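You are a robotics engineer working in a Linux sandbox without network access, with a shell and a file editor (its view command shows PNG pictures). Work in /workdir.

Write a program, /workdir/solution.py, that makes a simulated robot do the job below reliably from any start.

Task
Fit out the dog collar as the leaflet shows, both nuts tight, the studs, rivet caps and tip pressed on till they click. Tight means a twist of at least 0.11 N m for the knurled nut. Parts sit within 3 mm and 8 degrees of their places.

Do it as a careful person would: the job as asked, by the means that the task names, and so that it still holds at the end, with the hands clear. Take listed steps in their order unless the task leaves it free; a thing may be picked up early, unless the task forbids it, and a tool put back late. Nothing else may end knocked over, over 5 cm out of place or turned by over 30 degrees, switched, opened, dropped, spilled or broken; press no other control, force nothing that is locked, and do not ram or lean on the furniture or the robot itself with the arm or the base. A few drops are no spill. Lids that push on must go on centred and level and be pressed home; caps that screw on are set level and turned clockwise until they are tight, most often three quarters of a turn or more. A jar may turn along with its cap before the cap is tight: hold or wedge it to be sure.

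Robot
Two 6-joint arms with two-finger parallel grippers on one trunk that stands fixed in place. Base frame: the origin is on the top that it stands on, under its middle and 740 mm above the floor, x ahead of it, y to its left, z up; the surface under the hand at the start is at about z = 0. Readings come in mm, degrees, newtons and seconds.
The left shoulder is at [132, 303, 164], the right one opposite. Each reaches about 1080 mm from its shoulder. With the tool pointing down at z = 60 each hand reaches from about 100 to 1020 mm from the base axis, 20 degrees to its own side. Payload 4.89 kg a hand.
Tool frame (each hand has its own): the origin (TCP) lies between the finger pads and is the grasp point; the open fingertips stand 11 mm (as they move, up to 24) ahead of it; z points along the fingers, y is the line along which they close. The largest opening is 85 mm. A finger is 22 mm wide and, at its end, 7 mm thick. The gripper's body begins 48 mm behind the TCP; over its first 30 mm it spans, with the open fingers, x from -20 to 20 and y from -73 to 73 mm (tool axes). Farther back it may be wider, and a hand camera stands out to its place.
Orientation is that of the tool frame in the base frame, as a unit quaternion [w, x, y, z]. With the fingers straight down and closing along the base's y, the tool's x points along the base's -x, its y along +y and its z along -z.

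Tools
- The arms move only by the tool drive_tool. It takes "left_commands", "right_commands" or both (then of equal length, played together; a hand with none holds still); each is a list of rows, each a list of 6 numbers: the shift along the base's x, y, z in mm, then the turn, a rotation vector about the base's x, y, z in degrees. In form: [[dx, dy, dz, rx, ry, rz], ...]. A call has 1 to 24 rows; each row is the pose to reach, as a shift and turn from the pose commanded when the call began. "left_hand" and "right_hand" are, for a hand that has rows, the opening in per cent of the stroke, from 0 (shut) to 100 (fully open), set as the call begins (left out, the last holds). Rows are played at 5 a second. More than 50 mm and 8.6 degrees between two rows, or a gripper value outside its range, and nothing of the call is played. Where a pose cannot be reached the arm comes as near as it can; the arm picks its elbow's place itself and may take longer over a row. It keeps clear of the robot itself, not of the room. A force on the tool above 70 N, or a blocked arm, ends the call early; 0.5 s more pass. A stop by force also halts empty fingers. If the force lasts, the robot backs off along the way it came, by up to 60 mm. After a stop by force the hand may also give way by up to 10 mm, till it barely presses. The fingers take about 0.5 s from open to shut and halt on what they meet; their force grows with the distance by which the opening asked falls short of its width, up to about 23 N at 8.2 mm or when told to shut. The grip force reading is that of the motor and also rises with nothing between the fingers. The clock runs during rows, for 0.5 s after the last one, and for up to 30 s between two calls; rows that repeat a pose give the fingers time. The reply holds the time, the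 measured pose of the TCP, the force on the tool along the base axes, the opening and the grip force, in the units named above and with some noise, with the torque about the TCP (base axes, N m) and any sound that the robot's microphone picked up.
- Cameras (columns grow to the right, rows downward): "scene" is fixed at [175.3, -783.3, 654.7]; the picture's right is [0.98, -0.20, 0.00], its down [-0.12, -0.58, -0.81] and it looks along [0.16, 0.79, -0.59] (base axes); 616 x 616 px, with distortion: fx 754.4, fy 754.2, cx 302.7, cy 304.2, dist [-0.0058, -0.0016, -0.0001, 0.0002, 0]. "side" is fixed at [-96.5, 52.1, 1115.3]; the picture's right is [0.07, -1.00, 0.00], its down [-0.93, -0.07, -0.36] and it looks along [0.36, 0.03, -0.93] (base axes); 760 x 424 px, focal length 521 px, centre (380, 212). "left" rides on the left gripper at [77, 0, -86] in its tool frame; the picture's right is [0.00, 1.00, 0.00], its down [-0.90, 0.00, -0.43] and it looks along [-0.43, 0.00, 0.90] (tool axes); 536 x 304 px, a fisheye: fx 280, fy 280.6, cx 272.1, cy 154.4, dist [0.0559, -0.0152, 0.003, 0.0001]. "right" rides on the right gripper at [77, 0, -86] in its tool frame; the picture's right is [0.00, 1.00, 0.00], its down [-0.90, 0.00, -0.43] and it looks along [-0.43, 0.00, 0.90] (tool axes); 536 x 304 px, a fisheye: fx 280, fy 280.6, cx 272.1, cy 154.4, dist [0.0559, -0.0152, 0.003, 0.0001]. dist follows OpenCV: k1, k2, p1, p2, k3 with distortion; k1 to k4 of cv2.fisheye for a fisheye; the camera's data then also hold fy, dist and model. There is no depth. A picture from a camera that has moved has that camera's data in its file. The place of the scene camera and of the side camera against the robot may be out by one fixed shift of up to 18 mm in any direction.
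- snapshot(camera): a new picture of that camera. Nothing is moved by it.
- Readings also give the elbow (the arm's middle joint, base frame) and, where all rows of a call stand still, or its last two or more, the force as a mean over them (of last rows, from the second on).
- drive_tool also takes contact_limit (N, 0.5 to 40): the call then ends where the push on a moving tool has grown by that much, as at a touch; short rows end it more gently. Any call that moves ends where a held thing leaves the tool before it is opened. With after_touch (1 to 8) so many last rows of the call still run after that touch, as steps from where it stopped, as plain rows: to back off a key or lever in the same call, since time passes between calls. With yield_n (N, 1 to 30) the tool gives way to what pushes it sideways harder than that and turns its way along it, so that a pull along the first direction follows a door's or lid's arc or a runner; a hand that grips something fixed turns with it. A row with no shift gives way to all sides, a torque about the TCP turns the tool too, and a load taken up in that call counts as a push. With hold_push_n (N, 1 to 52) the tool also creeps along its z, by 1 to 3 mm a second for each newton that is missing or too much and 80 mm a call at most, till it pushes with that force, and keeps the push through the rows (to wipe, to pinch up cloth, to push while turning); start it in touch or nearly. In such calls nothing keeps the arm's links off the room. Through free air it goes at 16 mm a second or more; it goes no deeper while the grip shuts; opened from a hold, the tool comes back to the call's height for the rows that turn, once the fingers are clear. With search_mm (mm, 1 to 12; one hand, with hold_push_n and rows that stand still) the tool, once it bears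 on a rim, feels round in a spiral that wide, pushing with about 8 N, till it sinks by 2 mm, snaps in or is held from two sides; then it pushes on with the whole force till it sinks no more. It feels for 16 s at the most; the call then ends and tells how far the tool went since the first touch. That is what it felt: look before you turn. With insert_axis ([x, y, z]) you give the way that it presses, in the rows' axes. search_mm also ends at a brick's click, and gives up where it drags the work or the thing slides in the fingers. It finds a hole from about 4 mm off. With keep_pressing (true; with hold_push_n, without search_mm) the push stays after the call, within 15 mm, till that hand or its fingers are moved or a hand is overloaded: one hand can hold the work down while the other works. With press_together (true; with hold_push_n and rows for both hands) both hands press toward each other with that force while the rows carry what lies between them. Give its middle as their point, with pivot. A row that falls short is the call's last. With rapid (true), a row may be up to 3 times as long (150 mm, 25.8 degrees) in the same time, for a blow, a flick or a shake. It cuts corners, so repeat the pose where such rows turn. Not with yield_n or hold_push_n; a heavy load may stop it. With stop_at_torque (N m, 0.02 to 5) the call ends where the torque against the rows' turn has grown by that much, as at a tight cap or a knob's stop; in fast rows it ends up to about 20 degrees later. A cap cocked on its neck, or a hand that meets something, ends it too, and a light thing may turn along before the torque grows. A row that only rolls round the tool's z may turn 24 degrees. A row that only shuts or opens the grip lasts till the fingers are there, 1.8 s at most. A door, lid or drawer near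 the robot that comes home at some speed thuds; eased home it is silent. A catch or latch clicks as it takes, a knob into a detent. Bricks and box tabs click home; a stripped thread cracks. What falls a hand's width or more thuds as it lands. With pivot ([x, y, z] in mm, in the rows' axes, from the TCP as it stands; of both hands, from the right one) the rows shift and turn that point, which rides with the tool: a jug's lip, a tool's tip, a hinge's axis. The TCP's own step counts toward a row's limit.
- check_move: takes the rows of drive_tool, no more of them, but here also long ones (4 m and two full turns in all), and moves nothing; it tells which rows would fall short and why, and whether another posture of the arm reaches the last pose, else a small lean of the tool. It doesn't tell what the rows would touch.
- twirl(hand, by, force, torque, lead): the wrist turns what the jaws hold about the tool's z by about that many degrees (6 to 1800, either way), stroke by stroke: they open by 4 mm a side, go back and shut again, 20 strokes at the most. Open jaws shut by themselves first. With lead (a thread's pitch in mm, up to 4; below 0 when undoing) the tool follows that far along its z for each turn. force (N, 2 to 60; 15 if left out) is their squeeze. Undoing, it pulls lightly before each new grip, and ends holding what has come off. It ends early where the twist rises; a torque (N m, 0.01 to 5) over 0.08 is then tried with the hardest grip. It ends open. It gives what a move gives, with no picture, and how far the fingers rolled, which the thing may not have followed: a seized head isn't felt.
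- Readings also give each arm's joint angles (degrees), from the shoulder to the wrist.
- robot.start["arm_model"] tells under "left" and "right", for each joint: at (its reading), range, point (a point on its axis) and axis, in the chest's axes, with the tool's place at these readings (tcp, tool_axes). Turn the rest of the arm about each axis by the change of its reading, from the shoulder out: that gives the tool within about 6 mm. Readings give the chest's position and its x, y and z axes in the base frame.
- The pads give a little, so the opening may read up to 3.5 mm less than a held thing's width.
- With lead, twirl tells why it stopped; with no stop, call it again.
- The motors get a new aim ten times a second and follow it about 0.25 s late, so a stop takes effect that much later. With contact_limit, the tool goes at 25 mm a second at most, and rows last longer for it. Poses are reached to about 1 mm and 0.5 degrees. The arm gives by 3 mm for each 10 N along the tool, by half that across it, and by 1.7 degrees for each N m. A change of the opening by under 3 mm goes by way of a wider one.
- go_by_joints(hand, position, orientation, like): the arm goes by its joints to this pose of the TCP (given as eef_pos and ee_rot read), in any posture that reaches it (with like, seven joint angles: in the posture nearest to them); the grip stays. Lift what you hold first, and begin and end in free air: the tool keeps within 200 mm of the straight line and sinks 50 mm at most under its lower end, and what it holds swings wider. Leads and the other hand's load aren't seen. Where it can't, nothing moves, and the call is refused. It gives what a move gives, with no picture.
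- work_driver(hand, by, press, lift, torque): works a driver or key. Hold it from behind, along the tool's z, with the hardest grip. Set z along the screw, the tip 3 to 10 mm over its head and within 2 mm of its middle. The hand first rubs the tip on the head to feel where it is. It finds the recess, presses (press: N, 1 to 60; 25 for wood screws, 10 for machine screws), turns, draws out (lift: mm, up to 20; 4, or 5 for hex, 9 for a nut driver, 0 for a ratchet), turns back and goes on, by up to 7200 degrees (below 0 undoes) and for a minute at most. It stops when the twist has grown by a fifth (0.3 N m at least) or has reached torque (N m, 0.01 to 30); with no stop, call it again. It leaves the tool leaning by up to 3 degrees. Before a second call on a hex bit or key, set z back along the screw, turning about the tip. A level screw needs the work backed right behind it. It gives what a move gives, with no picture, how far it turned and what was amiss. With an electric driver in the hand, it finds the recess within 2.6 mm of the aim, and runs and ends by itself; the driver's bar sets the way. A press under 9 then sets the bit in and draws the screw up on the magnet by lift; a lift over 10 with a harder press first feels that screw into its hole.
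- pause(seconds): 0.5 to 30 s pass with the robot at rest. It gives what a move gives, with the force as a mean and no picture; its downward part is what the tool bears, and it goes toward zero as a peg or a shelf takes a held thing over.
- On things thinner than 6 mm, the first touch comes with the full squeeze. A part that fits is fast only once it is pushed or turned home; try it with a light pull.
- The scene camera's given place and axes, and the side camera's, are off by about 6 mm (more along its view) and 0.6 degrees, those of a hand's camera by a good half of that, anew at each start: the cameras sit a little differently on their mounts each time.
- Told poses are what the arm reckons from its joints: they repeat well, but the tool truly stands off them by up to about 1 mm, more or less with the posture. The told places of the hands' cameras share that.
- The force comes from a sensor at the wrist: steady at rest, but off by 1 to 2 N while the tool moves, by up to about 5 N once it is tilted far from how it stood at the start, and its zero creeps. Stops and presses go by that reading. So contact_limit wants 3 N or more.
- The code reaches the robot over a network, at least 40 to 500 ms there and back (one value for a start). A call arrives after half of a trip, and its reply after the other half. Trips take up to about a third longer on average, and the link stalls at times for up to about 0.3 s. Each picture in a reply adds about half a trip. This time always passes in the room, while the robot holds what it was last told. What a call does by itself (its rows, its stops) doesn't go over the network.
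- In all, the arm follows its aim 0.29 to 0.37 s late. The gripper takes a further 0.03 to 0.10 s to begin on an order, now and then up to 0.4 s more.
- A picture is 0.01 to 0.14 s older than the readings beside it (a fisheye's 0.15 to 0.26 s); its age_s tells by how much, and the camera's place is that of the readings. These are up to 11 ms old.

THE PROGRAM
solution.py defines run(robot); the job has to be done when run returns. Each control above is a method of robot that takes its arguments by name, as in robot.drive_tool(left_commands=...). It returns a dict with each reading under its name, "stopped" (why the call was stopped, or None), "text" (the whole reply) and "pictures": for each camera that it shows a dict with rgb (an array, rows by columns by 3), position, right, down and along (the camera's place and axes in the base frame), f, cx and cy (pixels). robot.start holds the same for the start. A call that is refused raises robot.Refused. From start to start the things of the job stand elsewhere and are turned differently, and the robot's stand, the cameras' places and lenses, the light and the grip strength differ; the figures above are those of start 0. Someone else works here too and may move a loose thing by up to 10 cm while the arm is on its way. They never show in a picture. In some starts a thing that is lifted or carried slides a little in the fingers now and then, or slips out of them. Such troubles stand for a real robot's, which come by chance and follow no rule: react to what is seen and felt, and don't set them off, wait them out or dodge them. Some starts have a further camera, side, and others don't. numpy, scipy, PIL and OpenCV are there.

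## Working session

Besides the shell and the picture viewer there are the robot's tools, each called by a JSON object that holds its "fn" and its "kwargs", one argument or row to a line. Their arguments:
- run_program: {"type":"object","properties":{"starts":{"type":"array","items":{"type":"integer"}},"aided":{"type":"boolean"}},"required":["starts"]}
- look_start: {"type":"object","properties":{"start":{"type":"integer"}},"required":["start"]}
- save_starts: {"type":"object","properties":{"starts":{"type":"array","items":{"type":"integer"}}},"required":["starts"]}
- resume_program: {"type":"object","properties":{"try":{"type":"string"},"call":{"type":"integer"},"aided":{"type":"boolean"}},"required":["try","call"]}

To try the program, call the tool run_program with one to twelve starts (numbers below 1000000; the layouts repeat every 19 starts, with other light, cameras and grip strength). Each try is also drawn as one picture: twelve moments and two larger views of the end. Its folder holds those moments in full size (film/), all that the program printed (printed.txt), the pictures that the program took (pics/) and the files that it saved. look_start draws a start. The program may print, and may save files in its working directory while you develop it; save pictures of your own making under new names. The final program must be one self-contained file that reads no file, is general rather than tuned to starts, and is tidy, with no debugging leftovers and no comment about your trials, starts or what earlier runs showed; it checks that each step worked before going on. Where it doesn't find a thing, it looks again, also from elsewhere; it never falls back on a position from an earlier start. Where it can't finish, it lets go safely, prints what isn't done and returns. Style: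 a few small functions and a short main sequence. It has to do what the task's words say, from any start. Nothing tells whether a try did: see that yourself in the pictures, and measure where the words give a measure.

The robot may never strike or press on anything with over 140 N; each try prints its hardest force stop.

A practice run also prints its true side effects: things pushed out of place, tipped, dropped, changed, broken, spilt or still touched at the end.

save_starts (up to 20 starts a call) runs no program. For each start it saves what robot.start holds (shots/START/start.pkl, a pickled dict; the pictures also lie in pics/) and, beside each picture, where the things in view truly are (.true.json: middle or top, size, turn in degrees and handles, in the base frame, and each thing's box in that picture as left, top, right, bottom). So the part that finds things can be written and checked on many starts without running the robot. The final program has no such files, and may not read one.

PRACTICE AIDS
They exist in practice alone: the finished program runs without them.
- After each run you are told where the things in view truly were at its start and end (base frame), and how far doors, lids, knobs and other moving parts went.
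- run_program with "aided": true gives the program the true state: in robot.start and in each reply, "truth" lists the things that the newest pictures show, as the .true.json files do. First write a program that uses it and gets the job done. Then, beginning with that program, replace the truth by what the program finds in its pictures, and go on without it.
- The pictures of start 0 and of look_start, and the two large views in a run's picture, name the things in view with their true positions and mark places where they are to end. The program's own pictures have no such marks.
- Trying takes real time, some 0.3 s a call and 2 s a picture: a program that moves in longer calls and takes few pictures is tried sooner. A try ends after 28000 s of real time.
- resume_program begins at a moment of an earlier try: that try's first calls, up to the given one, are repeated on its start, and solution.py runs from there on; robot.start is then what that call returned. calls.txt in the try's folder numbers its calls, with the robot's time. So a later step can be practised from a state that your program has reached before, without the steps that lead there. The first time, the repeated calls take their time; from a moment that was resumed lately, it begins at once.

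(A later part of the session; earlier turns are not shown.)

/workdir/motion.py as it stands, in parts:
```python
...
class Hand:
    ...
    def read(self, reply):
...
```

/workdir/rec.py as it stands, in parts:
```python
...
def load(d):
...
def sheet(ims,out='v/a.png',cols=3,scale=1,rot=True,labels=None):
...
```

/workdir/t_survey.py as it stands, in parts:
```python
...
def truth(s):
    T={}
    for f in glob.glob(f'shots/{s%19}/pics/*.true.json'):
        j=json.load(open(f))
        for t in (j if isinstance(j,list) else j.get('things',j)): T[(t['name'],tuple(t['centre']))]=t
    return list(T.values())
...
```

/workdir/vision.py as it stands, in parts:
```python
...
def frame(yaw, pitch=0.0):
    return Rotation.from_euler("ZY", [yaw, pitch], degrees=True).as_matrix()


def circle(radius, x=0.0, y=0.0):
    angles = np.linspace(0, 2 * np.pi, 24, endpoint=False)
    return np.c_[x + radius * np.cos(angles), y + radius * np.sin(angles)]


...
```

```bash
cd /workdir && cat vision.py && cat debug.py && cat rec.py vt.py t_survey.py
```

```text
from dataclasses import dataclass

import cv2
import numpy as np
from scipy.spatial.transform import Rotation


def frame(yaw, pitch=0.0):
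    return Rotation.from_euler("ZY", [yaw, pitch], degrees=True).as_matrix()


def circle(radius, x=0.0, y=0.0):
    angles = np.linspace(0, 2 * np.pi, 24, endpoint=False)
    return np.c_[x + radius * np.cos(angles), y + radius * np.sin(angles)]


def oblong(x0, x1, half, corner=0.0):
    return np.vstack([circle(corner, x, y) for x in (x0 + corner, x1 - corner) for y in (corner - half, half - corner)])


def mirrored(*points):
    return np.vstack([points, np.multiply(points, (1, -1))])


def prism(outline, *heights):
    return np.vstack([np.c_[outline, np.full(len(outline), z)] for z in heights])


def turned(*profile):
    return np.vstack([prism(circle(radius), z) for radius, z in profile])


STRAP = [prism(oblong(-284.5, 289.5, 40), 0, 12),
         prism(mirrored((-213, 17), (250, 17), (267.5, 3)), 12, 17),
         prism(oblong(-264, -212.5, 22, 8), 12, 17),
         prism(oblong(-218.7, -147.3, 15), 17, 21.5),
         prism(oblong(-140.7, -134.3, 13), 17, 21.5),
         *[prism(circle(2.7, u, v), 12, 16.5) for u in (-211.5, -80, 30, 140, 210) for v in (-20.5, 20.5)],
         *[prism(circle(1.9, u), 17) for u in (185, 203, 221)],
         *[prism(circle(1.6, u), 17, 22) for u in (-95, -63, -31, 91, 123, 155, 250)],
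         *[prism(circle(1.6, u), 17, 25) for u in (-2, 62)],
         *[prism(circle(2, u), 21.5, 32) for u in (-205, -161)]]


CAMERA_PLACE = np.array([76.7, 0, -85.3])
CAMERA_AXES = Rotation.from_euler("YZ", [-25.5, 90], degrees=True).as_matrix()


def finger_length(width):
    """How far the fingertips stand ahead of the TCP at this opening."""
    return np.sqrt(57 ** 2 - (width / 2 - 6) ** 2) - 32.8


def place(points, pose):
    return points @ frame(*pose[3:5]).T + pose[:3]


def hull(points):
    return cv2.convexHull(points.astype(np.float32), returnPoints=False)[:, 0]


def outline(solids, eye):
    """Points and tangents along the edges of convex solids as seen from the eye; later solids hide earlier ones."""
    def flat(points):
        return (points - eye)[:, :2] / (eye[2] - points[:, 2:])

    points, tangents = np.zeros((0, 3)), np.zeros((0, 3))
    for solid in solids:
        corners = solid[hull(flat(solid))]
        sides = np.roll(corners, -1, 0) - corners
        lengths = np.linalg.norm(sides, axis=1)
        rim = flat(corners)
        along, offsets = np.roll(rim, -1, 0) - rim, flat(points)[:, None] - rim
        shown = (along[:, 0] * offsets[..., 1] < along[:, 1] * offsets[..., 0]).any(1)
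        ends = np.cumsum(lengths)
        marks = np.arange(0.3, ends[-1], np.sqrt(ends[-1]) / 6)
        side = np.searchsorted(ends, marks)
        unit = sides[side] / lengths[side, None]
        points = np.vstack([points[shown], corners[side] + unit * (marks - ends[side] + lengths[side])[:, None]])
        tangents = np.vstack([tangents[shown], unit])
    return points, tangents


class View:
    """A hand camera's picture with its fisheye geometry; mount corrects the camera's told place and axes."""

    def __init__(self, picture, mount, width):
        self.rgb, self.mount = picture["rgb"], mount
        self.told_eye = np.array(picture["position"], float)
        self.told_axes = Rotation.from_matrix(np.c_[picture["right"], picture["down"], picture["along"]]).as_matrix()
        self.focal = np.array([picture["f"], picture["fy"]])
        self.middle = np.array([picture["cx"], picture["cy"]])
        self.lens = np.r_[np.array(picture["dist"])[3::-1], 1]
        self.materials = materials(self.rgb)
        self.free = np.ones(self.rgb.shape[:2], np.uint8)
        self.tool_axes = self.told_axes @ CAMERA_AXES.T
        self.tcp = self.told_eye - self.tool_axes @ CAMERA_PLACE
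        for side in (1, -1):
            finger = [(x, side * (width / 2 + y), finger_length(width) - back)
                      for x in (-12, 12) for y, back in ((0, 0), (8, 0), (18, 30), (0, 36), (45, 42), (55, 70), (0, 70))]
            self.hide(np.array(finger) @ self.tool_axes.T + self.tcp)

    def hide(self, solid):
        pixels = self.project(solid)
        cv2.fillConvexPoly(self.free, np.int32(pixels[hull(pixels)]), 0)

    @property
    def eye(self):
        return self.told_eye + self.told_axes @ self.mount[:3]

    def project(self, points, mount=None):
        mount = self.mount if mount is None else mount
        local = ((points - self.told_eye) @ self.told_axes - mount[:3]) @ Rotation.from_rotvec(mount[3:], degrees=True).as_matrix()
        off_axis = np.hypot(local[..., 0], local[..., 1]) + 1e-9
        angle = np.arctan2(off_axis, local[..., 2])
        scale = angle * np.polyval(self.lens, np.minimum(angle, 1.5) ** 2) / off_axis
        return local[..., :2] * scale[..., None] * self.focal + self.middle

    def sample(self, image, pixels):
        return cv2.remap(image, pixels.astype(np.float32), None, cv2.INTER_CUBIC)

    def edges(self, solids, pose, reach):
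        """For the solids' visible outline: its points, the nearest edge in the picture, normals and weights."""
        points, tangents = outline(solids, (self.eye - pose[:3]) @ frame(*pose[3:5]))
        pixels = self.project(place(points, pose))
        along = self.project(place(points + 0.1 * tangents, pose)) - pixels
        along /= np.linalg.norm(along, axis=1, keepdims=True)
        normals = along[:, ::-1] * (1, -1)
        shown = self.sample(self.free, pixels[:, None] + normals[:, None] * [[-3], [3]]).min(1) > 0
        across = np.arange(-reach - 1.5, reach + 1.6, 0.5)
        lines = pixels[:, None] + normals[:, None] * across[:, None]
        profiles = sum(self.sample(self.rgb.astype(np.float32), lines + k * along[:, None]) for k in (-1, 0, 1)) / 3
        steps = profiles[:, 4:] - profiles[:, :-4]
        slope = np.linalg.norm(steps - 0.5 * steps.mean(2, keepdims=True), axis=2)
        peaks = (slope[:, 1:-1] >= slope[:, :-2]) & (slope[:, 1:-1] > slope[:, 2:])
        best = np.argmax(np.sqrt(slope[:, 1:-1]) * peaks * np.exp(-0.5 * (across[3:-3] / reach) ** 2), axis=1)
        before, top, after = (slope[np.arange(len(best)), best + k] for k in range(3))
        offsets = across[best + 3] + 0.25 * np.clip((after - before) / (2 * top - before - after + 1e-6), -1, 1)
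        weights = peaks.any(1) * top ** 2 / (top ** 2 + 30 + 0.5 * profiles.mean((1, 2)))
        return points[shown], (pixels + normals * offsets[:, None])[shown], normals[shown], weights[shown]


def align(views, solids, pose, spread, reaches=(3, 2, 1.5), mount_spread=(0,) * 6):
    """Fit a pose (x, y, z, yaw, pitch), and the camera mount if it may vary, to the edges in the views.

    Returns the pose and the share of the outline that lies on clear edges."""
    spread = np.r_[spread, mount_spread]
    free = np.flatnonzero(spread)
    first = np.r_[pose, views[0].mount]
    values = first.copy()
    for reach in reaches:
        found = [view.edges(solids, values[:5], reach) for view in views]

        def misses(trial):
            return np.concatenate([((view.project(place(points, trial), trial[5:]) - pixels) * normals).sum(1)
                                   for view, (points, pixels, normals, _) in zip(views, found)])

        miss, clear = misses(values), np.concatenate([edges[3] for edges in found])
        slopes = np.array([(misses(values + 0.01 * np.eye(11)[k]) - miss) / 0.01 for k in free]).T
        step = np.zeros(len(free))
        for softness in reach * np.array([2, 1, 0.5, 0.3, 0.3, 0.3]):
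            weighted = slopes.T * clear / (1 + ((miss + slopes @ step) / softness) ** 2) ** 2
            step = np.linalg.solve(weighted @ slopes + np.diag(spread[free] ** -2.0),
                                   (first - values)[free] / spread[free] ** 2 - weighted @ miss)
        values[free] += step
        views[0].mount[:] = values[5:]
    return values[:5], np.sum(clear * (np.abs(miss + slopes @ step) < 0.9)) / max(len(clear), 20)


@dataclass(eq=False)
class Kind:
    """A kind of part. Its origin is the middle of its underside (of the tip: under its dome), x runs along it."""
    name: str
    face: list            # outlines seen from above, holes included
    level: float          # their height over the origin
    solids: list          # convex solids whose edges show close up
    colour: str
    width: float = 0.0    # between the fingers
    period: float = 0.0   # turn after which it looks the same; 0 if round
    rests: tuple = (0.0,)  # heights at which its origin may lie
    lean: float = 0.0     # its pitch as it lies loose
    grip: tuple = (0.0, 0.0, 2.0)  # where the fingertips go


def flat_kind(name, face, level, colour, **more):
    return Kind(name, face, level, [prism(outline, level) for outline in face], colour, **more)


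def stone(colour):
    dome = turned(*[(6.1 * np.cos(a), 7.8 + 5.0 * np.sin(a)) for a in np.linspace(0, 1.5, 6)])
    return Kind(colour + " stud", [circle(6.1)], 9.5, [turned((7.3, 0), (7.3, 7.4)), dome], colour, 14.6)


def d_shape(radius):
    arc = [(-4.5 + radius * np.sin(a), radius * np.cos(a)) for a in np.radians(np.arange(0, 91, 18))]
    return mirrored((4.5 - radius, radius), *arc)


TIP_FACE = mirrored((-14, 19), (1.7, 19), (20.2, 4), (21.6, 0.5))
JIG = Kind("strap", [mirrored((-264, 17), (250, 17), (267.5, 3)), oblong(-218.7, -147.3, 15)], 15, STRAP, "leather", period=360)
BUCKLE = flat_kind("buckle", [oblong(-19.5, 19.5, 22, 4), oblong(-14.5, 14.5, 17)], 2.5, "brass",
                   width=44, period=180, rests=(13, 0), grip=(0, 0, -3))
RING = flat_kind("lead ring", [d_shape(22), d_shape(17)], 2.5, "brass",
                 width=44, period=360, rests=(13, 0), grip=(-6, 0, -3))
TAB = flat_kind("cover tab", [oblong(-48, 48, 15.5, 6), circle(3, -22), circle(3, 22)], 5, "leather",
                width=31, period=180, rests=(13, 0), grip=(0, 0, -1))
PLATE = flat_kind("name plate", [oblong(-42, 42, 12, 7), circle(2.8, -32), circle(2.8, 32)], 3, "steel",
                  width=24, period=180, rests=(13, 0), grip=(0, 0, -1.5))
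NUT = Kind("knurled nut", [circle(9)], 8, [turned((9, 0), (9, 8), (5.7, 9.3)), turned((9, 8))], "brass", 18)
CAP = Kind("rivet cap", [circle(6)], 7, [turned((5.9, 0), (5.9, 7.2), (4.2, 9.1)), turned((5.9, 7.2))], "brass", 12)
CONE = Kind("cone stud", [circle(7)], 8, [turned((7, 0), (7, 7.3)), turned((7, 7.3), (1, 18))], "steel", 14)
RED, TEAL = stone("red"), stone("teal")
TIP = Kind("strap tip", [TIP_FACE], 2.7, [prism(TIP_FACE, 0, 2.7), prism(TIP_FACE, 2.7), turned((5.2, 2.7), (5.2, 5.6))],
           "brass", width=38, period=360, rests=(4,), lean=11, grip=(-5, 0, -1.5))


def ramp(value, zero, one):
    return np.clip((value - zero) / (one - zero), 0, 1)


def materials(rgb):
    """How much each pixel looks like the table and like each material, from 0 to 1."""
    light = np.log(cv2.GaussianBlur(rgb.astype(np.float32), (0, 0), 0.6) + 4)
    warm, cool = light[..., 0] - light[..., 1], light[..., 2] - light[..., 1]
    green = (warm < -0.08) & (cool < -0.08)
    if green.sum() > 1000:
        warm, cool = warm - np.median(warm[green]) - 0.22, cool - np.median(cool[green]) - 0.25
    teal = ramp(warm, -0.35, -0.7) * ramp(cool, -0.3, -0.15)
    return {"table": ramp(warm, -0.02, -0.1) * (1 - teal), "teal": teal, "red": ramp(warm, 0.4, 0.9),
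            "brass": ramp(warm - cool, 0.3, 0.6) * ramp(warm, -0.1, 0) * ramp(warm, 0.6, 0.4),
            "leather": ramp(warm, 0.2, 0.38),
            "steel": ramp(np.hypot(warm, cool), 0.3, 0.12)}


def edge_field(rgb):
    """Direction of the edges as a doubled angle, with a length near 1 where an edge is clear."""
    light = np.log(cv2.GaussianBlur(rgb.astype(np.float32), (0, 0), 0.8) + 25)
    light -= 0.5 * light.mean(2, keepdims=True)
    dx, dy = cv2.Sobel(light, -1, 1, 0) / 8, cv2.Sobel(light, -1, 0, 1) / 8
    field = np.dstack([(dx * dx - dy * dy).sum(2), (2 * dx * dy).sum(2)])
    return field / ((dx * dx + dy * dy).sum(2, keepdims=True) + 0.02 ** 2)


def stencil(kind, yaw, scale):
    """The kind's face, the band round it and its edge field, as drawn in a plan."""
    half = int((np.linalg.norm(kind.face[0], axis=1).max() + 8) / scale)
    fine = np.zeros((8 * half + 4,) * 2, np.uint8)
    shapes = [outline[hull(outline)] @ frame(yaw)[:2, :2].T for outline in kind.face]
    cv2.fillPoly(fine, [np.int32(16 * (4 * shape / scale + 4 * half + 1.5)) for shape in shapes], 255, shift=4)
    away = cv2.distanceTransform(255 - fine, cv2.DIST_L2, 3) * scale / 4
    face, band = (cv2.resize(np.float32(part), None, fx=0.25, fy=0.25, interpolation=cv2.INTER_AREA)
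                  for part in (fine > 0, (away > 3) & (away < 7)))
    dx, dy = cv2.Sobel(face, -1, 1, 0), cv2.Sobel(face, -1, 0, 1)
    return face / face.sum(), band / band.sum(), np.dstack([dx * dx - dy * dy, 2 * dx * dy]) / (dx * dx + dy * dy).sum()


def sightings(view, kind, rest, count=4):
    """The likeliest (score, pose) pairs of this kind in the view, if its origin lies at this height."""
    level = rest + kind.level
    size = np.linalg.norm(kind.face[0], axis=1).max()
    scale = max((view.eye[2] - level) / 280, size / 70)
    ahead = view.told_axes[:, 2]
    middle = view.eye[:2] + ahead[:2] * (view.eye[2] - level) / max(-ahead[2], 0.8)
    marks = np.arange(-1, 1, scale / (view.eye[2] - level + size)) * (view.eye[2] - level + size)
    x, y = np.meshgrid(middle[0] + marks, middle[1] + marks)
    pixels = view.project(np.dstack([x, y, np.full_like(x, level)]))
    shown = cv2.erode(view.sample(view.free, pixels), np.ones((5, 5)))
    field = edge_field(view.sample(view.rgb, pixels)) * shown[..., None]
    inner = view.sample(view.materials[kind.colour], pixels) * shown
    outer = (view.sample(view.materials["table"], pixels) if not kind.period else 1 - inner) * shown
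    best, best_yaw = np.zeros(x.shape, np.float32), np.zeros(x.shape)
    for yaw in np.arange(0, kind.period or 1, np.degrees(2.5 * scale / size)):
        face, band, edges = stencil(kind, yaw, scale)
        match = sum(cv2.filter2D(field[..., k], -1, edges[..., k], borderType=0) for k in (0, 1))
        score = (np.maximum(match, 0) + 0.2) * (cv2.filter2D(inner, -1, face, borderType=0) + 0.2) * cv2.filter2D(outer, -1, band, borderType=0) / 1.44
        best_yaw[score > best] = yaw
        best = np.maximum(best, score)
    found = []
    for _ in range(count):
        peak = np.unravel_index(best.argmax(), best.shape)
        found.append((best[peak], np.array([x[peak], y[peak], rest, best_yaw[peak], kind.lean])))
        best[np.hypot(x - x[peak], y - y[peak]) < 14] = 0
    return found


import pickle as _pk, time as _tm, traceback as _tb
def note(*a):
    def f(x):
        if isinstance(x, (np.ndarray, list, tuple)) and len(x) and isinstance(np.ravel(x)[0], (float, np.floating)): return np.round(np.array(x, float), 2).tolist()
        return round(float(x), 2) if isinstance(x, (float, np.floating)) else x
    print(*map(f, a), file=open('log.txt', 'a'))
class _Rec:
    def __init__(s, robot):
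        s.robot = robot; s.start = robot.start; s.Refused = robot.Refused; s.n = 0; s.pics = 0; s.truth = None
        s.f = open('rec.pkl', 'wb'); s.keep('start', {}, robot.start)
    def keep(s, name, kw, r):
        r = dict(r); r['pictures'] = {k: {**p, 'rgb': cv2.imencode('.png', p['rgb'])[1]} for k, p in (r.get('pictures') or {}).items()}
        _pk.dump((name, kw, r), s.f); s.f.flush()
    def __getattr__(s, name):
        def call(**kw):
            r = getattr(s.robot, name)(**kw); s.n += 1; s.keep(name, kw, r)
            if r.get('truth'): s.truth = r['truth']
            side = 'left' if any(k.startswith('left') for k in kw) or 'left' in kw.values() else 'right'
            if name == 'snapshot': s.pics += 1; note(f'  #{s.n} picture {s.pics - 1}'); return r
            extra = ' / '.join(l for l in r['text'].split('\n') if l.strip() and not l.startswith(('clock', 'left_', 'right_', 'chest', 'left joints', 'right joints')))
            if name == 'check_move': note(f'  #{s.n} check', extra[:200]); return r
            j = r[side + '_joint angles']; rows = kw.get(side + '_commands', [])
            note(f'  #{s.n} {r["clock"]} {name if name != "drive_tool" else len(rows)} {side[0]}', r[side + '_eef_pos'], round((j[6] - j[0]) * (1 if side == 'left' else -1)), 'F', r[side + '_force'], 'Mz', r[side + '_moment'][2], 'w', r[side + '_width'], r[side + '_grasp_force'], extra[:130])
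            return r
        return call
_run = run
def run(robot):
    global REC
    REC = _Rec(robot); t = _tm.time()
    try: _run(REC)
    except Exception: note(_tb.format_exc()); print(_tb.format_exc()[-600:])
    print('real', round(_tm.time() - t), 'from', _tm.strftime('%H:%M:%S', _tm.gmtime(t)))
import pickle,cv2,numpy as np,glob
def load(d):
    if '/' not in str(d): d=sorted(glob.glob(f'runs/*_start{d}'))[-1]
    out=[]; f=open(d+'/rec.pkl','rb')
    while True:
        try: n,kw,r=pickle.load(f)
        except (EOFError,pickle.UnpicklingError): break
        for p in r['pictures'].values(): p['rgb']=cv2.imdecode(p['rgb'],1)
        out.append((n,kw,r))
    return out
def pics(d):
    return [dict(list(r['pictures'].values())[0],truth=r.get('truth'),call=i,side=kw['camera']) for i,(n,kw,r) in enumerate(load(d)) if n=='snapshot']
def sheet(ims,out='v/a.png',cols=3,scale=1,rot=True,labels=None):
    ims=[cv2.resize(np.ascontiguousarray(i[::-1,::-1] if rot else i),None,fx=scale,fy=scale,interpolation=cv2.INTER_CUBIC) for i in ims]
    h=max(i.shape[0] for i in ims); w=max(i.shape[1] for i in ims)
    W=np.zeros((h*((len(ims)+cols-1)//cols),w*cols,3),np.uint8)
    for k,i in enumerate(ims):
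        if i.ndim==2: i=np.dstack([i]*3)
        cv2.putText(i,str(labels[k] if labels else k),(3,12),0,.45,(255,255,0)); W[k//cols*h:k//cols*h+i.shape[0],k%cols*w:k%cols*w+i.shape[1]]=i
    cv2.imwrite(out,W[...,::-1])
from rec import *
import importlib,sys
from vision import *
def draw(view,solids,pose,scale=3,im=None,col=(0,255,255)):
    if im is None: im=cv2.resize(view.rgb,None,fx=scale,fy=scale,interpolation=cv2.INTER_CUBIC)
    pts,_=outline(solids,(view.eye-pose[:3])@frame(*pose[3:5]))
    for p in view.project(place(pts,pose)):
        x,y=int(round((p[0]+.5)*scale-.5)),int(round((p[1]+.5)*scale-.5))
        if 0<=x<im.shape[1] and 0<=y<im.shape[0]: im[y:y+2,x:x+2]=col
    return im
def planview(view,pose,z,w,h,res,grid=5):
    u,v=np.meshgrid(np.arange(-w/2,w/2,res),np.arange(-h/2,h/2,res))
    im=view.sample(view.rgb,view.project(place(np.stack([u,-v,np.full_like(u,z)],-1),pose)))
    for k in np.arange(-200,200,grid):
        for l in np.arange(-200,200,grid):
            x,y=int(round((k+w/2)/res)),int(round((l+h/2)/res))
            if 0<=x<im.shape[1] and 0<=y<im.shape[0]: im[y:y+2,x:x+2]=(255,0,255) if k==0 or l==0 else (0,255,255)
    return im
from vt import *
import time,json,collections
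np.set_printoptions(precision=2,suppress=True,linewidth=170)
def truth(s):
    T={}
    for f in glob.glob(f'shots/{s%19}/pics/*.true.json'):
        j=json.load(open(f))
        for t in (j if isinstance(j,list) else j.get('things',j)): T[(t['name'],tuple(t['centre']))]=t
    return list(T.values())
def test(run,kinds,npics=9):
    s=int(run.split('start')[1]); P=pics(run)[:npics]; V=[View(p,np.zeros(6),85) for p in P]; T=truth(s)+[t for p in P for t in p['truth'] or [] if t['name']=='collar strap'][:1]
    for kind in kinds:
        t0=time.time(); S=sorted([(sc,pose,i) for i,v in enumerate(V) for sc,pose in sightings(v,kind,kind.rests[0])],key=lambda a:-a[0]); U=[]
        for sc,pose,i in S:
            if all(np.hypot(*(pose-u[1])[:2])>18 for u in U): U.append((sc,pose,i))
        o=[]
        for sc,pose,i in U[:(5 if not kind.period else 3)]:
            t=min(T,key=lambda t:np.hypot(*(t['centre'][:2]-pose[:2]))); d=np.hypot(*(t['centre'][:2]-pose[:2]))
            o.append(f"{sc:.2f} "+(f"{t['name'][:5]}~{d:.0f}"+(f"/{(pose[3]-t['yaw']+kind.period/2)%kind.period-kind.period/2:.0f}" if kind.period else '') if d<14 else f"({pose[0]:.0f},{pose[1]:.0f})v{i}"))
        print(s,kind.name[:7].ljust(7),' | '.join(o),f'{time.time()-t0:.1f}s')
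if __name__=='__main__':
    kinds=[globals()[k] for k in sys.argv[1].split(',')]
    for r in sys.argv[2:]: test(r,kinds)
```

```bash
cd /workdir && cat explore7.py explore8.py explore9.py base.py; ls runs; python3 -c "
import json,glob
for f in sorted(glob.glob('shots/0/pics/*.true.json'))[:1]:
    print(open(f).read()[:5000])
"
```

```text
def S(u,v=0): return np.array([345.2+v,50.1-u])
def pick(A,xy,d,tipz,yaw=0,pitch=0,extra=14,ask=0):
    p=np.array([*xy,tipz])-pose(yaw,pitch)[:,2]*tiplen(d)
    A.move([*p[:2],75],yaw,pitch,hand=d+extra); A.exact(p,yaw,pitch); A.brief('down'); A.grip(ask); A.brief('grip'); A.by([0,0,35]); A.brief('lift')
def park(A):
    g=1 if A.side=='left' else -1; B=np.array([60,420*g])
    A.move([*A.cp[:2],max(A.cp[2],330)])
    d=A.cp[:2]-B; r0=np.hypot(*d); a0=np.degrees(np.arctan2(d[1],d[0])); z0=A.cp[2]; y0=A.yaw
    a1=-g*128; y1=-g*90
    for t in (.34,.67,1):
        a=np.radians(a0+(a1-a0)*t); r=r0+(220-r0)*min(1,2*t)
        A.move([*(B+r*np.array([np.cos(a),np.sin(a)])),z0+(540-z0)*min(1,2*t)],y0+(y1-y0)*t)
def lower(A,z,fmax=6,step=1.5):
    A.move([*A.cp[:2],z],A.yaw,A.pitch,step=step,contact_limit=fmax); A.brief('lower')
def roll(A,deg,step=23,**kw):
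    n=int(np.ceil(abs(deg)/step)); r=A.drive([[0,0,0,0,0,deg*(i+1)/n] for i in range(n)],**kw)
    j=A.last['right_joint angles']; A.yaw=j[0]-j[6]; return r
def press(A,name):
    for i in range(8):
        A.by([0,0,-1.3],1,1); A.brief('press')
        if 'snap' in A.last['text'] or A.F[2]>14: break
    A.snap('on_'+name); A.near(15)
def expA(R):
    pick(R,(241,184),31,12,95)
    R.move([*S(-183),70],90); R.exact([*S(-183),60]); lower(R,tiplen(31)+19); R.grip(42); R.move([*S(-183),75]); R.snap('after_t'); R.near()
    pick(R,(276,66),18,2,0)
    R.move([*S(-205),75],215); R.exact([*S(-205),62]); lower(R,50,4); p=R.p.copy()
    for k in range(6):
        roll(R,-320,hand=0); R.brief('stroke')
        R.grip(26); roll(R,320); R.move(p-[0,0,.71*(k+1)],215); R.grip(0)
    R.snap('e'); R.near(10)
    for i in range(5): roll(R,-30); R.take(R.r.pause(seconds=1)); R.brief('twist30')
    for i in range(20):
        roll(R,-8); R.take(R.r.pause(seconds=1)); R.brief('twist8')
        if i%2: R.snap('f'); R.near(10)
def expB(R):
    pick(R,(201,323),44,10,95,extra=10); R.snap('held_b'); R.near()
    R.move([*S(-239),70],90); R.exact([*S(-239),47]); R.snap('above_b'); R.near(); lower(R,tiplen(44)+13,4); R.grip(54); R.brief('open'); R.move([*S(-239),75]); R.snap('after_b'); R.near()
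    pick(R,(205.5,265),44,10,95,extra=10); R.snap('held_r'); R.near()
    R.move([*S(-135),70],90); R.exact([*S(-135),47]); R.snap('above_r'); R.near(); lower(R,tiplen(44)+13,4); R.grip(54); R.brief('open'); R.move([*S(-135),75]); R.snap('after_r'); R.near()
    pick(R,(186,179),24,11.5,95); R.snap('held_p'); R.near()
    R.move([*S(30),70],90); R.exact([*S(30),52]); R.snap('above_p'); R.near(); lower(R,tiplen(24)+15,4); R.grip(34); R.brief('open'); R.move([*S(30),75]); R.snap('after_p'); R.near()
    pick(R,(260,30),12,2); R.snap('held_c'); R.near()
    R.move([*S(-2),70],0); R.exact([*S(-2),54]); R.snap('above_c'); R.near(); lower(R,48,4); press(R,'c'); R.grip(24); R.move([*S(-2),75]); R.snap('after_c'); R.near(10)
def expC(R):
    c=np.array([248,-104]); n=np.array([np.cos(np.radians(-149)),np.sin(np.radians(-149))])
    for k,(y,pt) in enumerate([(31,0),(31,30),(121,0),(121,-35),(195,0),(-59,0),(-59,-35)]):
        R.move([*c,45],y,pt,hold=1); R.snap(f'tip{k}')
    R.move([*c,70],-59)
    pick(R,c-6*n,38,3.4,31,-11); R.snap('held_t'); R.near()
    R.move([*S(246),70],90); R.exact([*S(246),52]); R.snap('above_t'); R.near(); lower(R,30,4); R.snap('touch_t'); R.near(); press(R,'t'); R.grip(48); R.move([*S(246),75]); R.snap('after_t'); R.near(20)
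    for k,(y,pt) in enumerate([(0,0),(0,-35),(0,25)]):
        R.move([*S(246),50],y,pt,hold=1); R.snap(f'tipon{k}')
    R.move([*S(246),80],0)
    for xy,d in (((221,-41),15),((418,0),14),((260,30),12)):
        pick(R,xy,d,2); R.grip(40); R.snap('drop'); R.near(60)
def run(robot):
    R=Arm(robot,'right'); L=Arm(robot,'left')
    f=robot.start['pictures']['scene']['f']
    if f!=786.6: park(L)
    R.move([345,60,150],0)
    {778.1:expA,823.4:expB,786.6:expC}[f](R)


SURVEY = [(370, -400, 250, 0, 10), (370, -150, 250, 0, 10), (370, 100, 250, 0, 10), (370, 330, 250, 0, 10),
          (270, 300, 250, 0, 38), (270, 110, 250, 0, 38), (270, -110, 250, 0, 38), (320, -300, 250, 0, 45), (330, -520, 250, 0, 45)]
def run(robot):
    R, L = Hand(robot, 'right'), Hand(robot, 'left')
    L.park()
    R.glide([np.r_[R.pose[:2], max(R.pose[2], 340), R.pose[3:]], (370, R.pose[1], 340, 0, 0)])
    for p in SURVEY:
        R.glide([p]); R.look()


def run(robot):
    R, L = Hand(robot, 'right'), Hand(robot, 'left')
    L.park()
    R.glide([np.r_[R.pose[:2], max(R.pose[2], 340), R.pose[3:]], (345, R.pose[1], 340, 0, 0), (345, 50, 200, 0, 0)])
    def views(x, y, z, L):
        for yaw, pitch in L:
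            R.glide([(x, y, z, yaw, pitch)]); R.glide([(x, y, z, yaw, pitch)]); R.look()
    k = {778.1: 0, 823.4: 1, 786.6: 2}[robot.start['pictures']['scene']['f']]
    views(345, 200, 70, [(0, 0), (90, 0), (180, 0), (90, 25), (0, -25)])
    if k == 0:
        for x, y in ((270, 50), (215, -20), (412, 5)):
            R.glide([(x, y, 70, 0, 0)]); views(x, y, 38, [(0, 0), (90, 0), (90, -35), (0, 30), (-75, -35)]); R.glide([(x, y, 70, 0, 0)])
    if k == 1:
        for x, y in ((203, 300), (214, 182)):
            R.glide([(x, y, 70, 0, 0)]); views(x, y, 55, [(0, 0), (95, 0), (95, -25), (95, 25), (5, 25), (5, -30), (-70, 0)]); R.glide([(x, y, 70, 0, 0)])
    if k == 2:
        R.glide([(310, -104, 70, 0, 0)])
        def test(x, y, yaws, pitch=0):
            for yaw in yaws:
                note(x, y, yaw, pitch); R.check([(310, y, 70, yaw, pitch), (x, y, 70, yaw, pitch), (x, y, 26, yaw, pitch)])
        for x, y in ((26, -94), (13, -117), (35, 99), (53, 77), (76, -66), (83, -19), (59, 279), (169, 354), (227, 408), (80, 234)):
            test(x, y, (-90, -45, 0, 45, 90, 135, 180, 225))
        for x, y in ((144, -226), (174, -238), (231, -286), (262, -320), (296, -430), (264, -456), (222, -273), (197, -273)):
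            b = np.degrees(np.arctan2(y + 420, x - 60)); test(x, y, (round(b) - 90, round(b), round(b) + 90, round(b) - 180))
        for x, y in ((171, -360), (183, -415), (171, -514), (111, -301), (152, -292), (217, -344)):
            b = round(np.degrees(np.arctan2(y + 420, x - 60)))
            for pitch in (15, 25, 35): test(x, y, (b,), pitch); test(x, y, (b - 180,), -pitch)
import numpy as np, cv2, pickle, time
from scipy.spatial.transform import Rotation as Rot
from PIL import Image

def q2R(q): return Rot.from_quat([q[1],q[2],q[3],q[0]]).as_matrix()
def R2q(R): q=Rot.from_matrix(R).as_quat(); return [float(q[3]),float(q[0]),float(q[1]),float(q[2])]
DOWN=np.diag([-1.,1,-1])
def pose(yaw=0,pitch=0):
    return Rot.from_euler('z',yaw,degrees=True).as_matrix()@Rot.from_euler('y',pitch,degrees=True).as_matrix()@DOWN
def tiplen(w): return 11+np.sqrt(57**2-(w/2-6)**2)-43.8
class Arm:
    def __init__(s,robot,side):
        s.r=robot; s.side=side; s.take(robot.start); s.sync(); s.yaw=np.degrees(np.arctan2(-s.R[0,1],s.R[1,1])); s.pitch=0
    def take(s,r):
        s.last=r; s.p=np.array(r[s.side+'_eef_pos'],float); s.R=q2R(r[s.side+'_ee_rot']); s.F=np.array(r[s.side+'_force']); s.w=r[s.side+'_width']; return r
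    def sync(s): s.cp=s.p.copy(); s.cR=s.R.copy()
    def drive(s,rows,hand=None,**kw):
        a={s.side+'_commands':[list(map(float,r)) for r in rows]}
        if hand is not None: a[s.side+'_hand']=float(hand)/.85
        r=s.take(s.r.drive_tool(**a,**kw))
        s.cp=s.cp+rows[-1][:3]; s.cR=Rot.from_rotvec(rows[-1][3:],degrees=True).as_matrix()@s.cR
        if r['stopped'] or 'hold_push_n' in kw or 'out of reach' in r['text']: s.sync()
        return r
    def move(s,p=None,yaw=None,pitch=0,step=45,hand=None,hold=0,**kw):
        p=s.cp if p is None else np.array(p,float); yaw=s.yaw if yaw is None else yaw
        p0=s.cp.copy(); n=int(max(1,np.ceil(np.linalg.norm(p-p0)/step),np.ceil(np.hypot(yaw-s.yaw,pitch-s.pitch)/7.5)))
        ts=[min(1,(i+1)/n) for i in range(n+hold)]
        for k in range(0,len(ts),20):
            rows=[np.r_[p0+(p-p0)*t-s.cp,Rot.from_matrix(pose(s.yaw+(yaw-s.yaw)*t,s.pitch+(pitch-s.pitch)*t)@s.cR.T).as_rotvec(degrees=True)] for t in ts[k:k+20]]
            r=s.drive(rows,hand,**kw)
            if r['stopped']: break
        s.yaw=yaw; s.pitch=pitch
        return r
    def exact(s,p,yaw=None,pitch=0):
        s.move(p,yaw,pitch,hold=1)
        for _ in range(2):
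            e=np.array(p)-s.p
            if np.hypot(*e[:2])<.45 and abs(e[2])<.6: break
            s.drive([np.r_[e*.8,0,0,0]]*2)
    def by(s,d,n=1,hold=0,**kw): return s.drive([np.r_[np.array(d)*min(1,(i+1)/n),0,0,0] for i in range(n+hold)],**kw)
    def grip(s,w): return s.drive([np.zeros(6)],hand=w)
    def snap(s,name):
        r=s.r.snapshot(camera=s.side); pic=r['pictures'][s.side]
        r=dict(r); r['reading']={k:v for k,v in s.last.items() if k!='truth'}
        pickle.dump(r,open(name+'.pkl','wb')); Image.fromarray(pic['rgb']).save(name+'.png')
        s.truth=r.get('truth'); return pic
    def near(s,d=30):
        for t in s.truth or []:
            if np.hypot(*(np.array(t['centre'][:2])-s.p[:2]))<d: log('   TRUE',t['name'],t['centre'],t['yaw'],t['tilt'],t['foot_top_z'])
    def brief(s,tag=''):
        r=s.last; k=s.side
        extra=[l for l in r['text'].split('\n') if not l.startswith(('clock','left_','right_','chest','left joints','right joints'))]
        log(tag,r['clock'],r[k+'_eef_pos'],np.round(Rot.from_matrix(s.R@pose(s.yaw,s.pitch).T).as_rotvec(degrees=True),1),'F',r[k+'_force'],'M',r[k+'_moment'],'w',r[k+'_width'],r[k+'_grasp_force'],'|',' / '.join(extra))
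def log(*a):
    print(*a,file=open('log.txt','a'))
002_start0
003_start0
004_start0
005_start0
006_start0
007_start0
008_start0
010_start19
010_start38
010_start57
011_start1
011_start2
011_start3
011_start4
011_start5
011_start6
012_start19
012_start38
012_start57
{"time_s": 0.0, "things": [{"name": "buckle", "centre": [201.0, 323.0, 16.0], "size": [39.0, 44.0, 5.0], "yaw": -85.0, "tilt": 0, "foot_top_z": [13.0, 18.0], "box": [108, -120, 149, -84]}, {"name": "lead ring", "centre": [206.0, 259.0, 16.0], "size": [35.0, 44.0, 5.0], "yaw": -85.0, "tilt": 0, "foot_top_z": [13.0, 18.0], "box": [77, -108, 113, -72]}, {"name": "cover tab", "centre": [241.0, 184.0, 16.0], "size": [96.0, 31.0, 5.0], "yaw": -85.0, "tilt": 0, "foot_top_z": [13.0, 18.0], "box": [30, -79, 86, -37]}, {"name": "name plate", "centre": [186.0, 179.0, 15.0], "size": [84.0, 24.0, 3.0], "yaw": -85.0, "tilt": 0, "foot_top_z": [13.0, 16.0], "box": [33, -104, 81, -69]}, {"name": "knurled nut", "centre": [276.0, 66.0, 5.0], "size": [18.0, 18.0, 10.0], "yaw": 92.0, "tilt": 0, "foot_top_z": [0.0, 11.0], "box": [8, -29, 23, -12]}, {"name": "rivet cap", "centre": [260.0, 30.0, 5.0], "size": [12.0, 12.0, 10.0], "yaw": 140.0, "tilt": 0, "foot_top_z": [0.0, 10.0], "box": [-1, -30, 9, -17]}, {"name": "knurled nut", "centre": [432.0, 84.0, 5.0], "size": [18.0, 18.0, 10.0], "yaw": 30.0, "tilt": 0, "foot_top_z": [0.0, 11.0], "box": [23, 51, 35, 64]}, {"name": "rivet cap", "centre": [53.0, 77.0, 5.0], "size": [12.0, 12.0, 10.0], "yaw": -59.0, "tilt": 0, "foot_top_z": [0.0, 10.0]}, {"name": "stone stud", "centre": [200.0, -2.0, 7.0], "size": [15.0, 15.0, 13.0], "yaw": 117.0, "tilt": 0, "foot_top_z": [0.0, 13.0], "box": [-14, -56, 1, -39]}, {"name": "cone stud", "centre": [407.0, 168.0, 9.0], "size": [14.0, 14.0, 18.0], "yaw":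 -3.0, "tilt": 0, "foot_top_z": [0.0, 18.0], "box": [53, 33, 64, 43]}, {"name": "stone stud", "centre": [221.0, -41.0, 7.0], "size": [15.0, 15.0, 13.0], "yaw": 162.0, "tilt": 0, "foot_top_z": [0.0, 13.0], "box": [-24, -40, -10, -24]}, {"name": "stone stud", "centre": [461.0, 14.0, 7.0], "size": [15.0, 15.0, 13.0], "yaw": 129.0, "tilt": 0, "foot_top_z": [0.0, 13.0], "box": [5, 73, 15, 82]}, {"name": "cone stud", "centre": [418.0, 0.0, 9.0], "size": [14.0, 14.0, 18.0], "yaw": 152.0, "tilt": 0, "foot_top_z": [0.0, 18.0], "box": [-4, 52, 7, 62]}, {"name": "stone stud", "centre": [161.0, -303.0, 7.0], "size": [15.0, 15.0, 13.0], "yaw": -46.0, "tilt": 0, "foot_top_z": [0.0, 13.0]}, {"name": "strap tip", "centre": [248.0, -104.0, 5.0], "size": [35.0, 38.0, 12.0], "yaw": -149.0, "tilt": 11, "foot_top_z": [-4.0, 14.0], "box": [-41, -24, -21, 6]}, {"name": "collar strap", "centre": [345.0, 48.0, 22.0], "size": [532.0, 44.0, 21.0], "yaw": -90.0, "tilt": 0, "foot_top_z": [12.0, 33.0], "box": [-53, -30, 129, 53]}]}
```

View /workdir/start0/pics/000_scene.png

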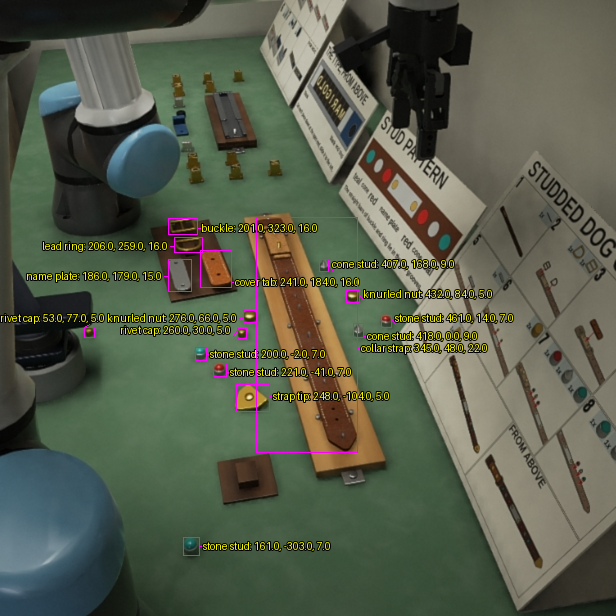

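```bash
cd /workdir && cat > t_lay.py <<'E'
from t_survey import *
W=np.full((2*560,5*400,3),255,np.uint8)
ims=[]
for s in range(19):
    T=truth(s); im=np.full((560,330,3),255,np.uint8)
    def P(x,y): return (int(x/2+20),int(250-y/2.2))
    cv2.circle(im,P(60,420),37,(200,200,200),-1); cv2.circle(im,P(60,-420),37,(200,200,200),-1); cv2.circle(im,P(0,0),20,(200,200,200),-1)
    for t in T:
        c=np.array(t['centre']); R=frame(t['yaw']); sx,sy=t['size'][:2]
        pts=np.int32([P(*(c+R@[a*sx/2,b*sy/2,0])[:2]) for a,b in((1,1),(1,-1),(-1,-1),(-1,1))])
        col={'stone stud':(255,0,0),'cone stud':(90,90,90),'knurled nut':(200,150,0),'rivet cap':(0,0,255),'strap tip':(255,0,255)}.get(t['name'],(0,120,0))
        cv2.polylines(im,[pts],True,col,2 if sx<40 else 1)
    cv2.putText(im,str(s),(280,20),0,.7,(0,0,0),2); cv2.rectangle(im,(0,0),(329,559),(0,0,0)); ims.append(im)
    st=[t for t in T if t['name']=='collar strap'][0]; b=[t for t in T if t['name']=='buckle'][0];  tp=[t for t in T if t['name']=='strap tip']
    print(s,len(T),st['centre'][:2],st['yaw'],b['centre'][:2],b['yaw'],[(t['centre'],t['yaw'],t['tilt']) for t in tp])
sheet(ims,'v/a.png',7,0.8,False,['']*19)
E
python3 t_lay.py
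```

```text
0 16 [345.0, 48.0] -90.0 [201.0, 323.0] -85.0 [([248.0, -104.0, 5.0], -149.0, 11)]Traceback (most recent call last):
  File "/workdir/t_lay.py", line 14, in <module>
    st=[t for t in T if t['name']=='collar strap'][0]; b=[t for t in T if t['name']=='buckle'][0];  tp=[t for t in T if t['name']=='strap tip']
       ~~~~~~~~~~~~~~~~~~~~~~~~~~~~~~~~~~~~~~~~~~~^^^
IndexError: list index out of range
```

View /workdir/v/a.png

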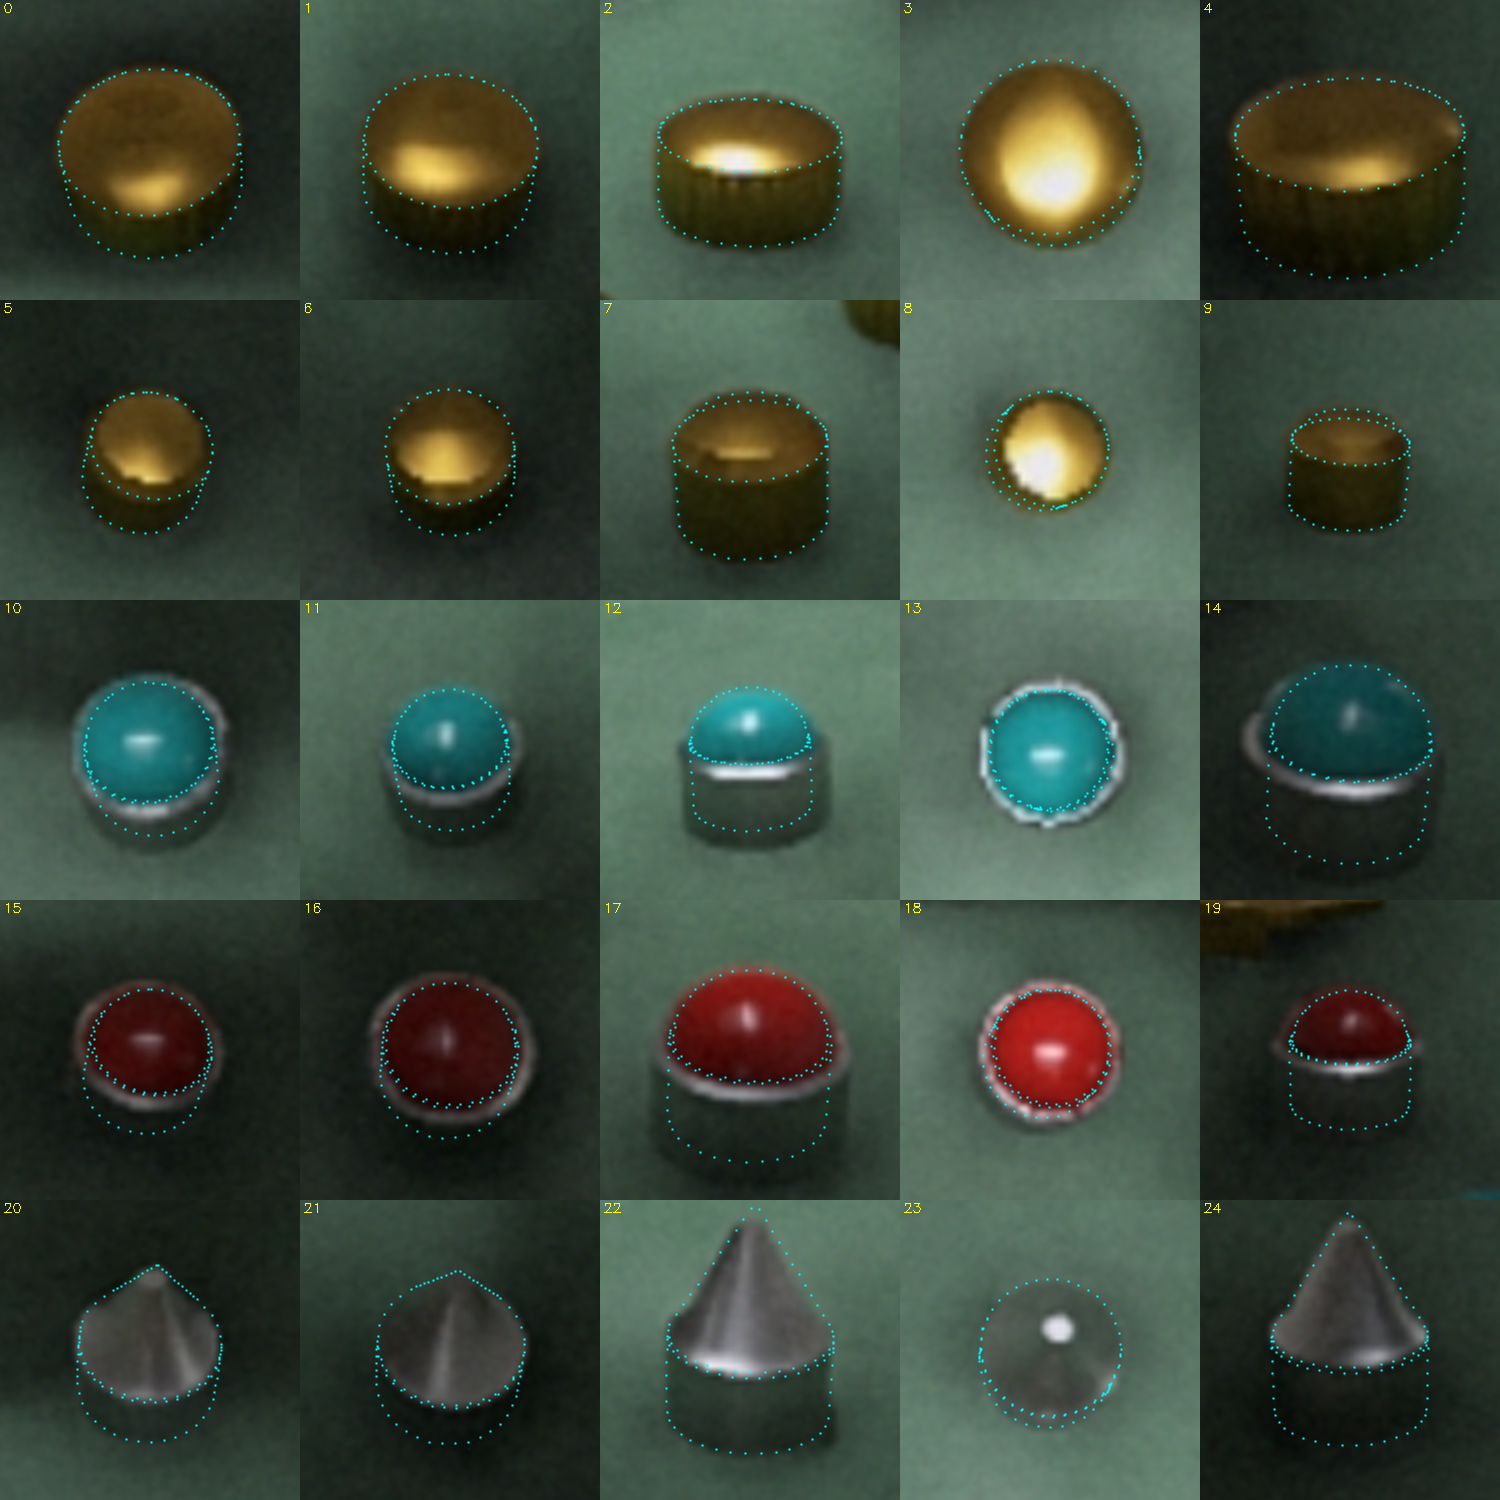

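```bash
cd /workdir && sed -i "s/^    st=\[t for.*$//; s/^    print(s,len(T).*$/    print(s,len(T),[(t['name'][:7],t['centre'][:2],t['yaw']) for t in T if t['name'] in ('collar strap','buckle','strap tip')])/" t_lay.py && python3 t_lay.py; ls shots/1/pics; python3 -c "
import json,glob
for f in sorted(glob.glob('/workdir/shots/1/pics/*.true.json')):
    print(f,[t['name'] for t in json.load(open(f))['things']])
"
```

```text
0 16 [('buckle', [201.0, 323.0], -85.0), ('strap t', [248.0, -104.0], -149.0), ('collar ', [345.0, 48.0], -90.0)]
1 16 [('buckle', [178.0, 252.0], -83.0), ('strap t', [262.0, -320.0], 1.0)]
2 16 [('buckle', [280.0, 205.0], -105.0), ('strap t', [323.0, -37.0], -149.0)]
3 16 [('buckle', [275.0, 302.0], -90.0), ('strap t', [174.0, -238.0], 64.0)]
4 16 [('buckle', [260.0, 152.0], -89.0), ('strap t', [279.0, -134.0], 96.0)]
5 16 [('buckle', [186.0, 289.0], -90.0), ('strap t', [76.0, -66.0], -143.0)]
6 16 [('buckle', [257.0, 20.0], -89.0), ('strap t', [171.0, -514.0], -41.0)]
7 16 [('buckle', [265.0, 78.0], -110.0), ('strap t', [270.0, -223.0], -156.0)]
8 16 [('buckle', [183.0, 302.0], -90.0), ('strap t', [416.0, 11.0], 36.0)]
9 16 [('buckle', [270.0, 286.0], -89.0), ('strap t', [144.0, -226.0], 162.0)]
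10 16 [('buckle', [244.0, 197.0], -77.0), ('strap t', [274.0, -51.0], 138.0)]
11 16 [('buckle', [244.0, 258.0], -87.0), ('strap t', [256.0, -197.0], 87.0)]
12 16 [('buckle', [171.0, 179.0], -67.0), ('strap t', [174.0, -74.0], -175.0)]
13 16 [('buckle', [161.0, 285.0], -95.0), ('strap t', [190.0, -24.0], -20.0)]
14 16 [('buckle', [205.0, 144.0], -121.0), ('strap t', [329.0, -388.0], 48.0)]
15 16 [('buckle', [277.0, 79.0], -89.0), ('strap t', [111.0, -301.0], -106.0)]
16 16 [('buckle', [270.0, 222.0], -90.0), ('strap t', [322.0, -388.0], 73.0)]
17 16 [('buckle', [275.0, 202.0], -90.0), ('strap t', [296.0, -88.0], -16.0)]
18 16 [('buckle', [185.0, 363.0], -97.0), ('strap t', [164.0, 16.0], 93.0)]
000_left.json
000_left.png
000_left.true.json
000_right.json
000_right.png
000_right.true.json
000_scene.json
000_scene.png
000_scene.true.json
000_side.json
000_side.png
000_side.true.json
/workdir/shots/1/pics/000_left.true.json ['buckle', 'lead ring', 'cover tab', 'name plate', 'knurled nut', 'rivet cap', 'knurled nut', 'rivet cap', 'stone stud', 'cone stud', 'stone stud', 'stone stud', 'cone stud', 'stone stud', 'strap tip', 'leaflet']
/workdir/shots/1/pics/000_right.true.json ['buckle', 'lead ring', 'cover tab', 'name plate', 'knurled nut', 'rivet cap', 'knurled nut', 'rivet cap', 'stone stud', 'cone stud', 'stone stud', 'stone stud', 'cone stud', 'stone stud', 'strap tip', 'leaflet']
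/workdir/shots/1/pics/000_scene.true.json ['buckle', 'lead ring', 'cover tab', 'name plate', 'knurled nut', 'rivet cap', 'knurled nut', 'rivet cap', 'stone stud', 'cone stud', 'stone stud', 'stone stud', 'cone stud', 'stone stud', 'strap tip', 'leaflet']
/workdir/shots/1/pics/000_side.true.json ['buckle', 'lead ring', 'cover tab', 'name plate', 'knurled nut', 'rivet cap', 'knurled nut', 'rivet cap', 'stone stud', 'cone stud', 'stone stud', 'stone stud', 'cone stud', 'stone stud', 'strap tip', 'leaflet']
```

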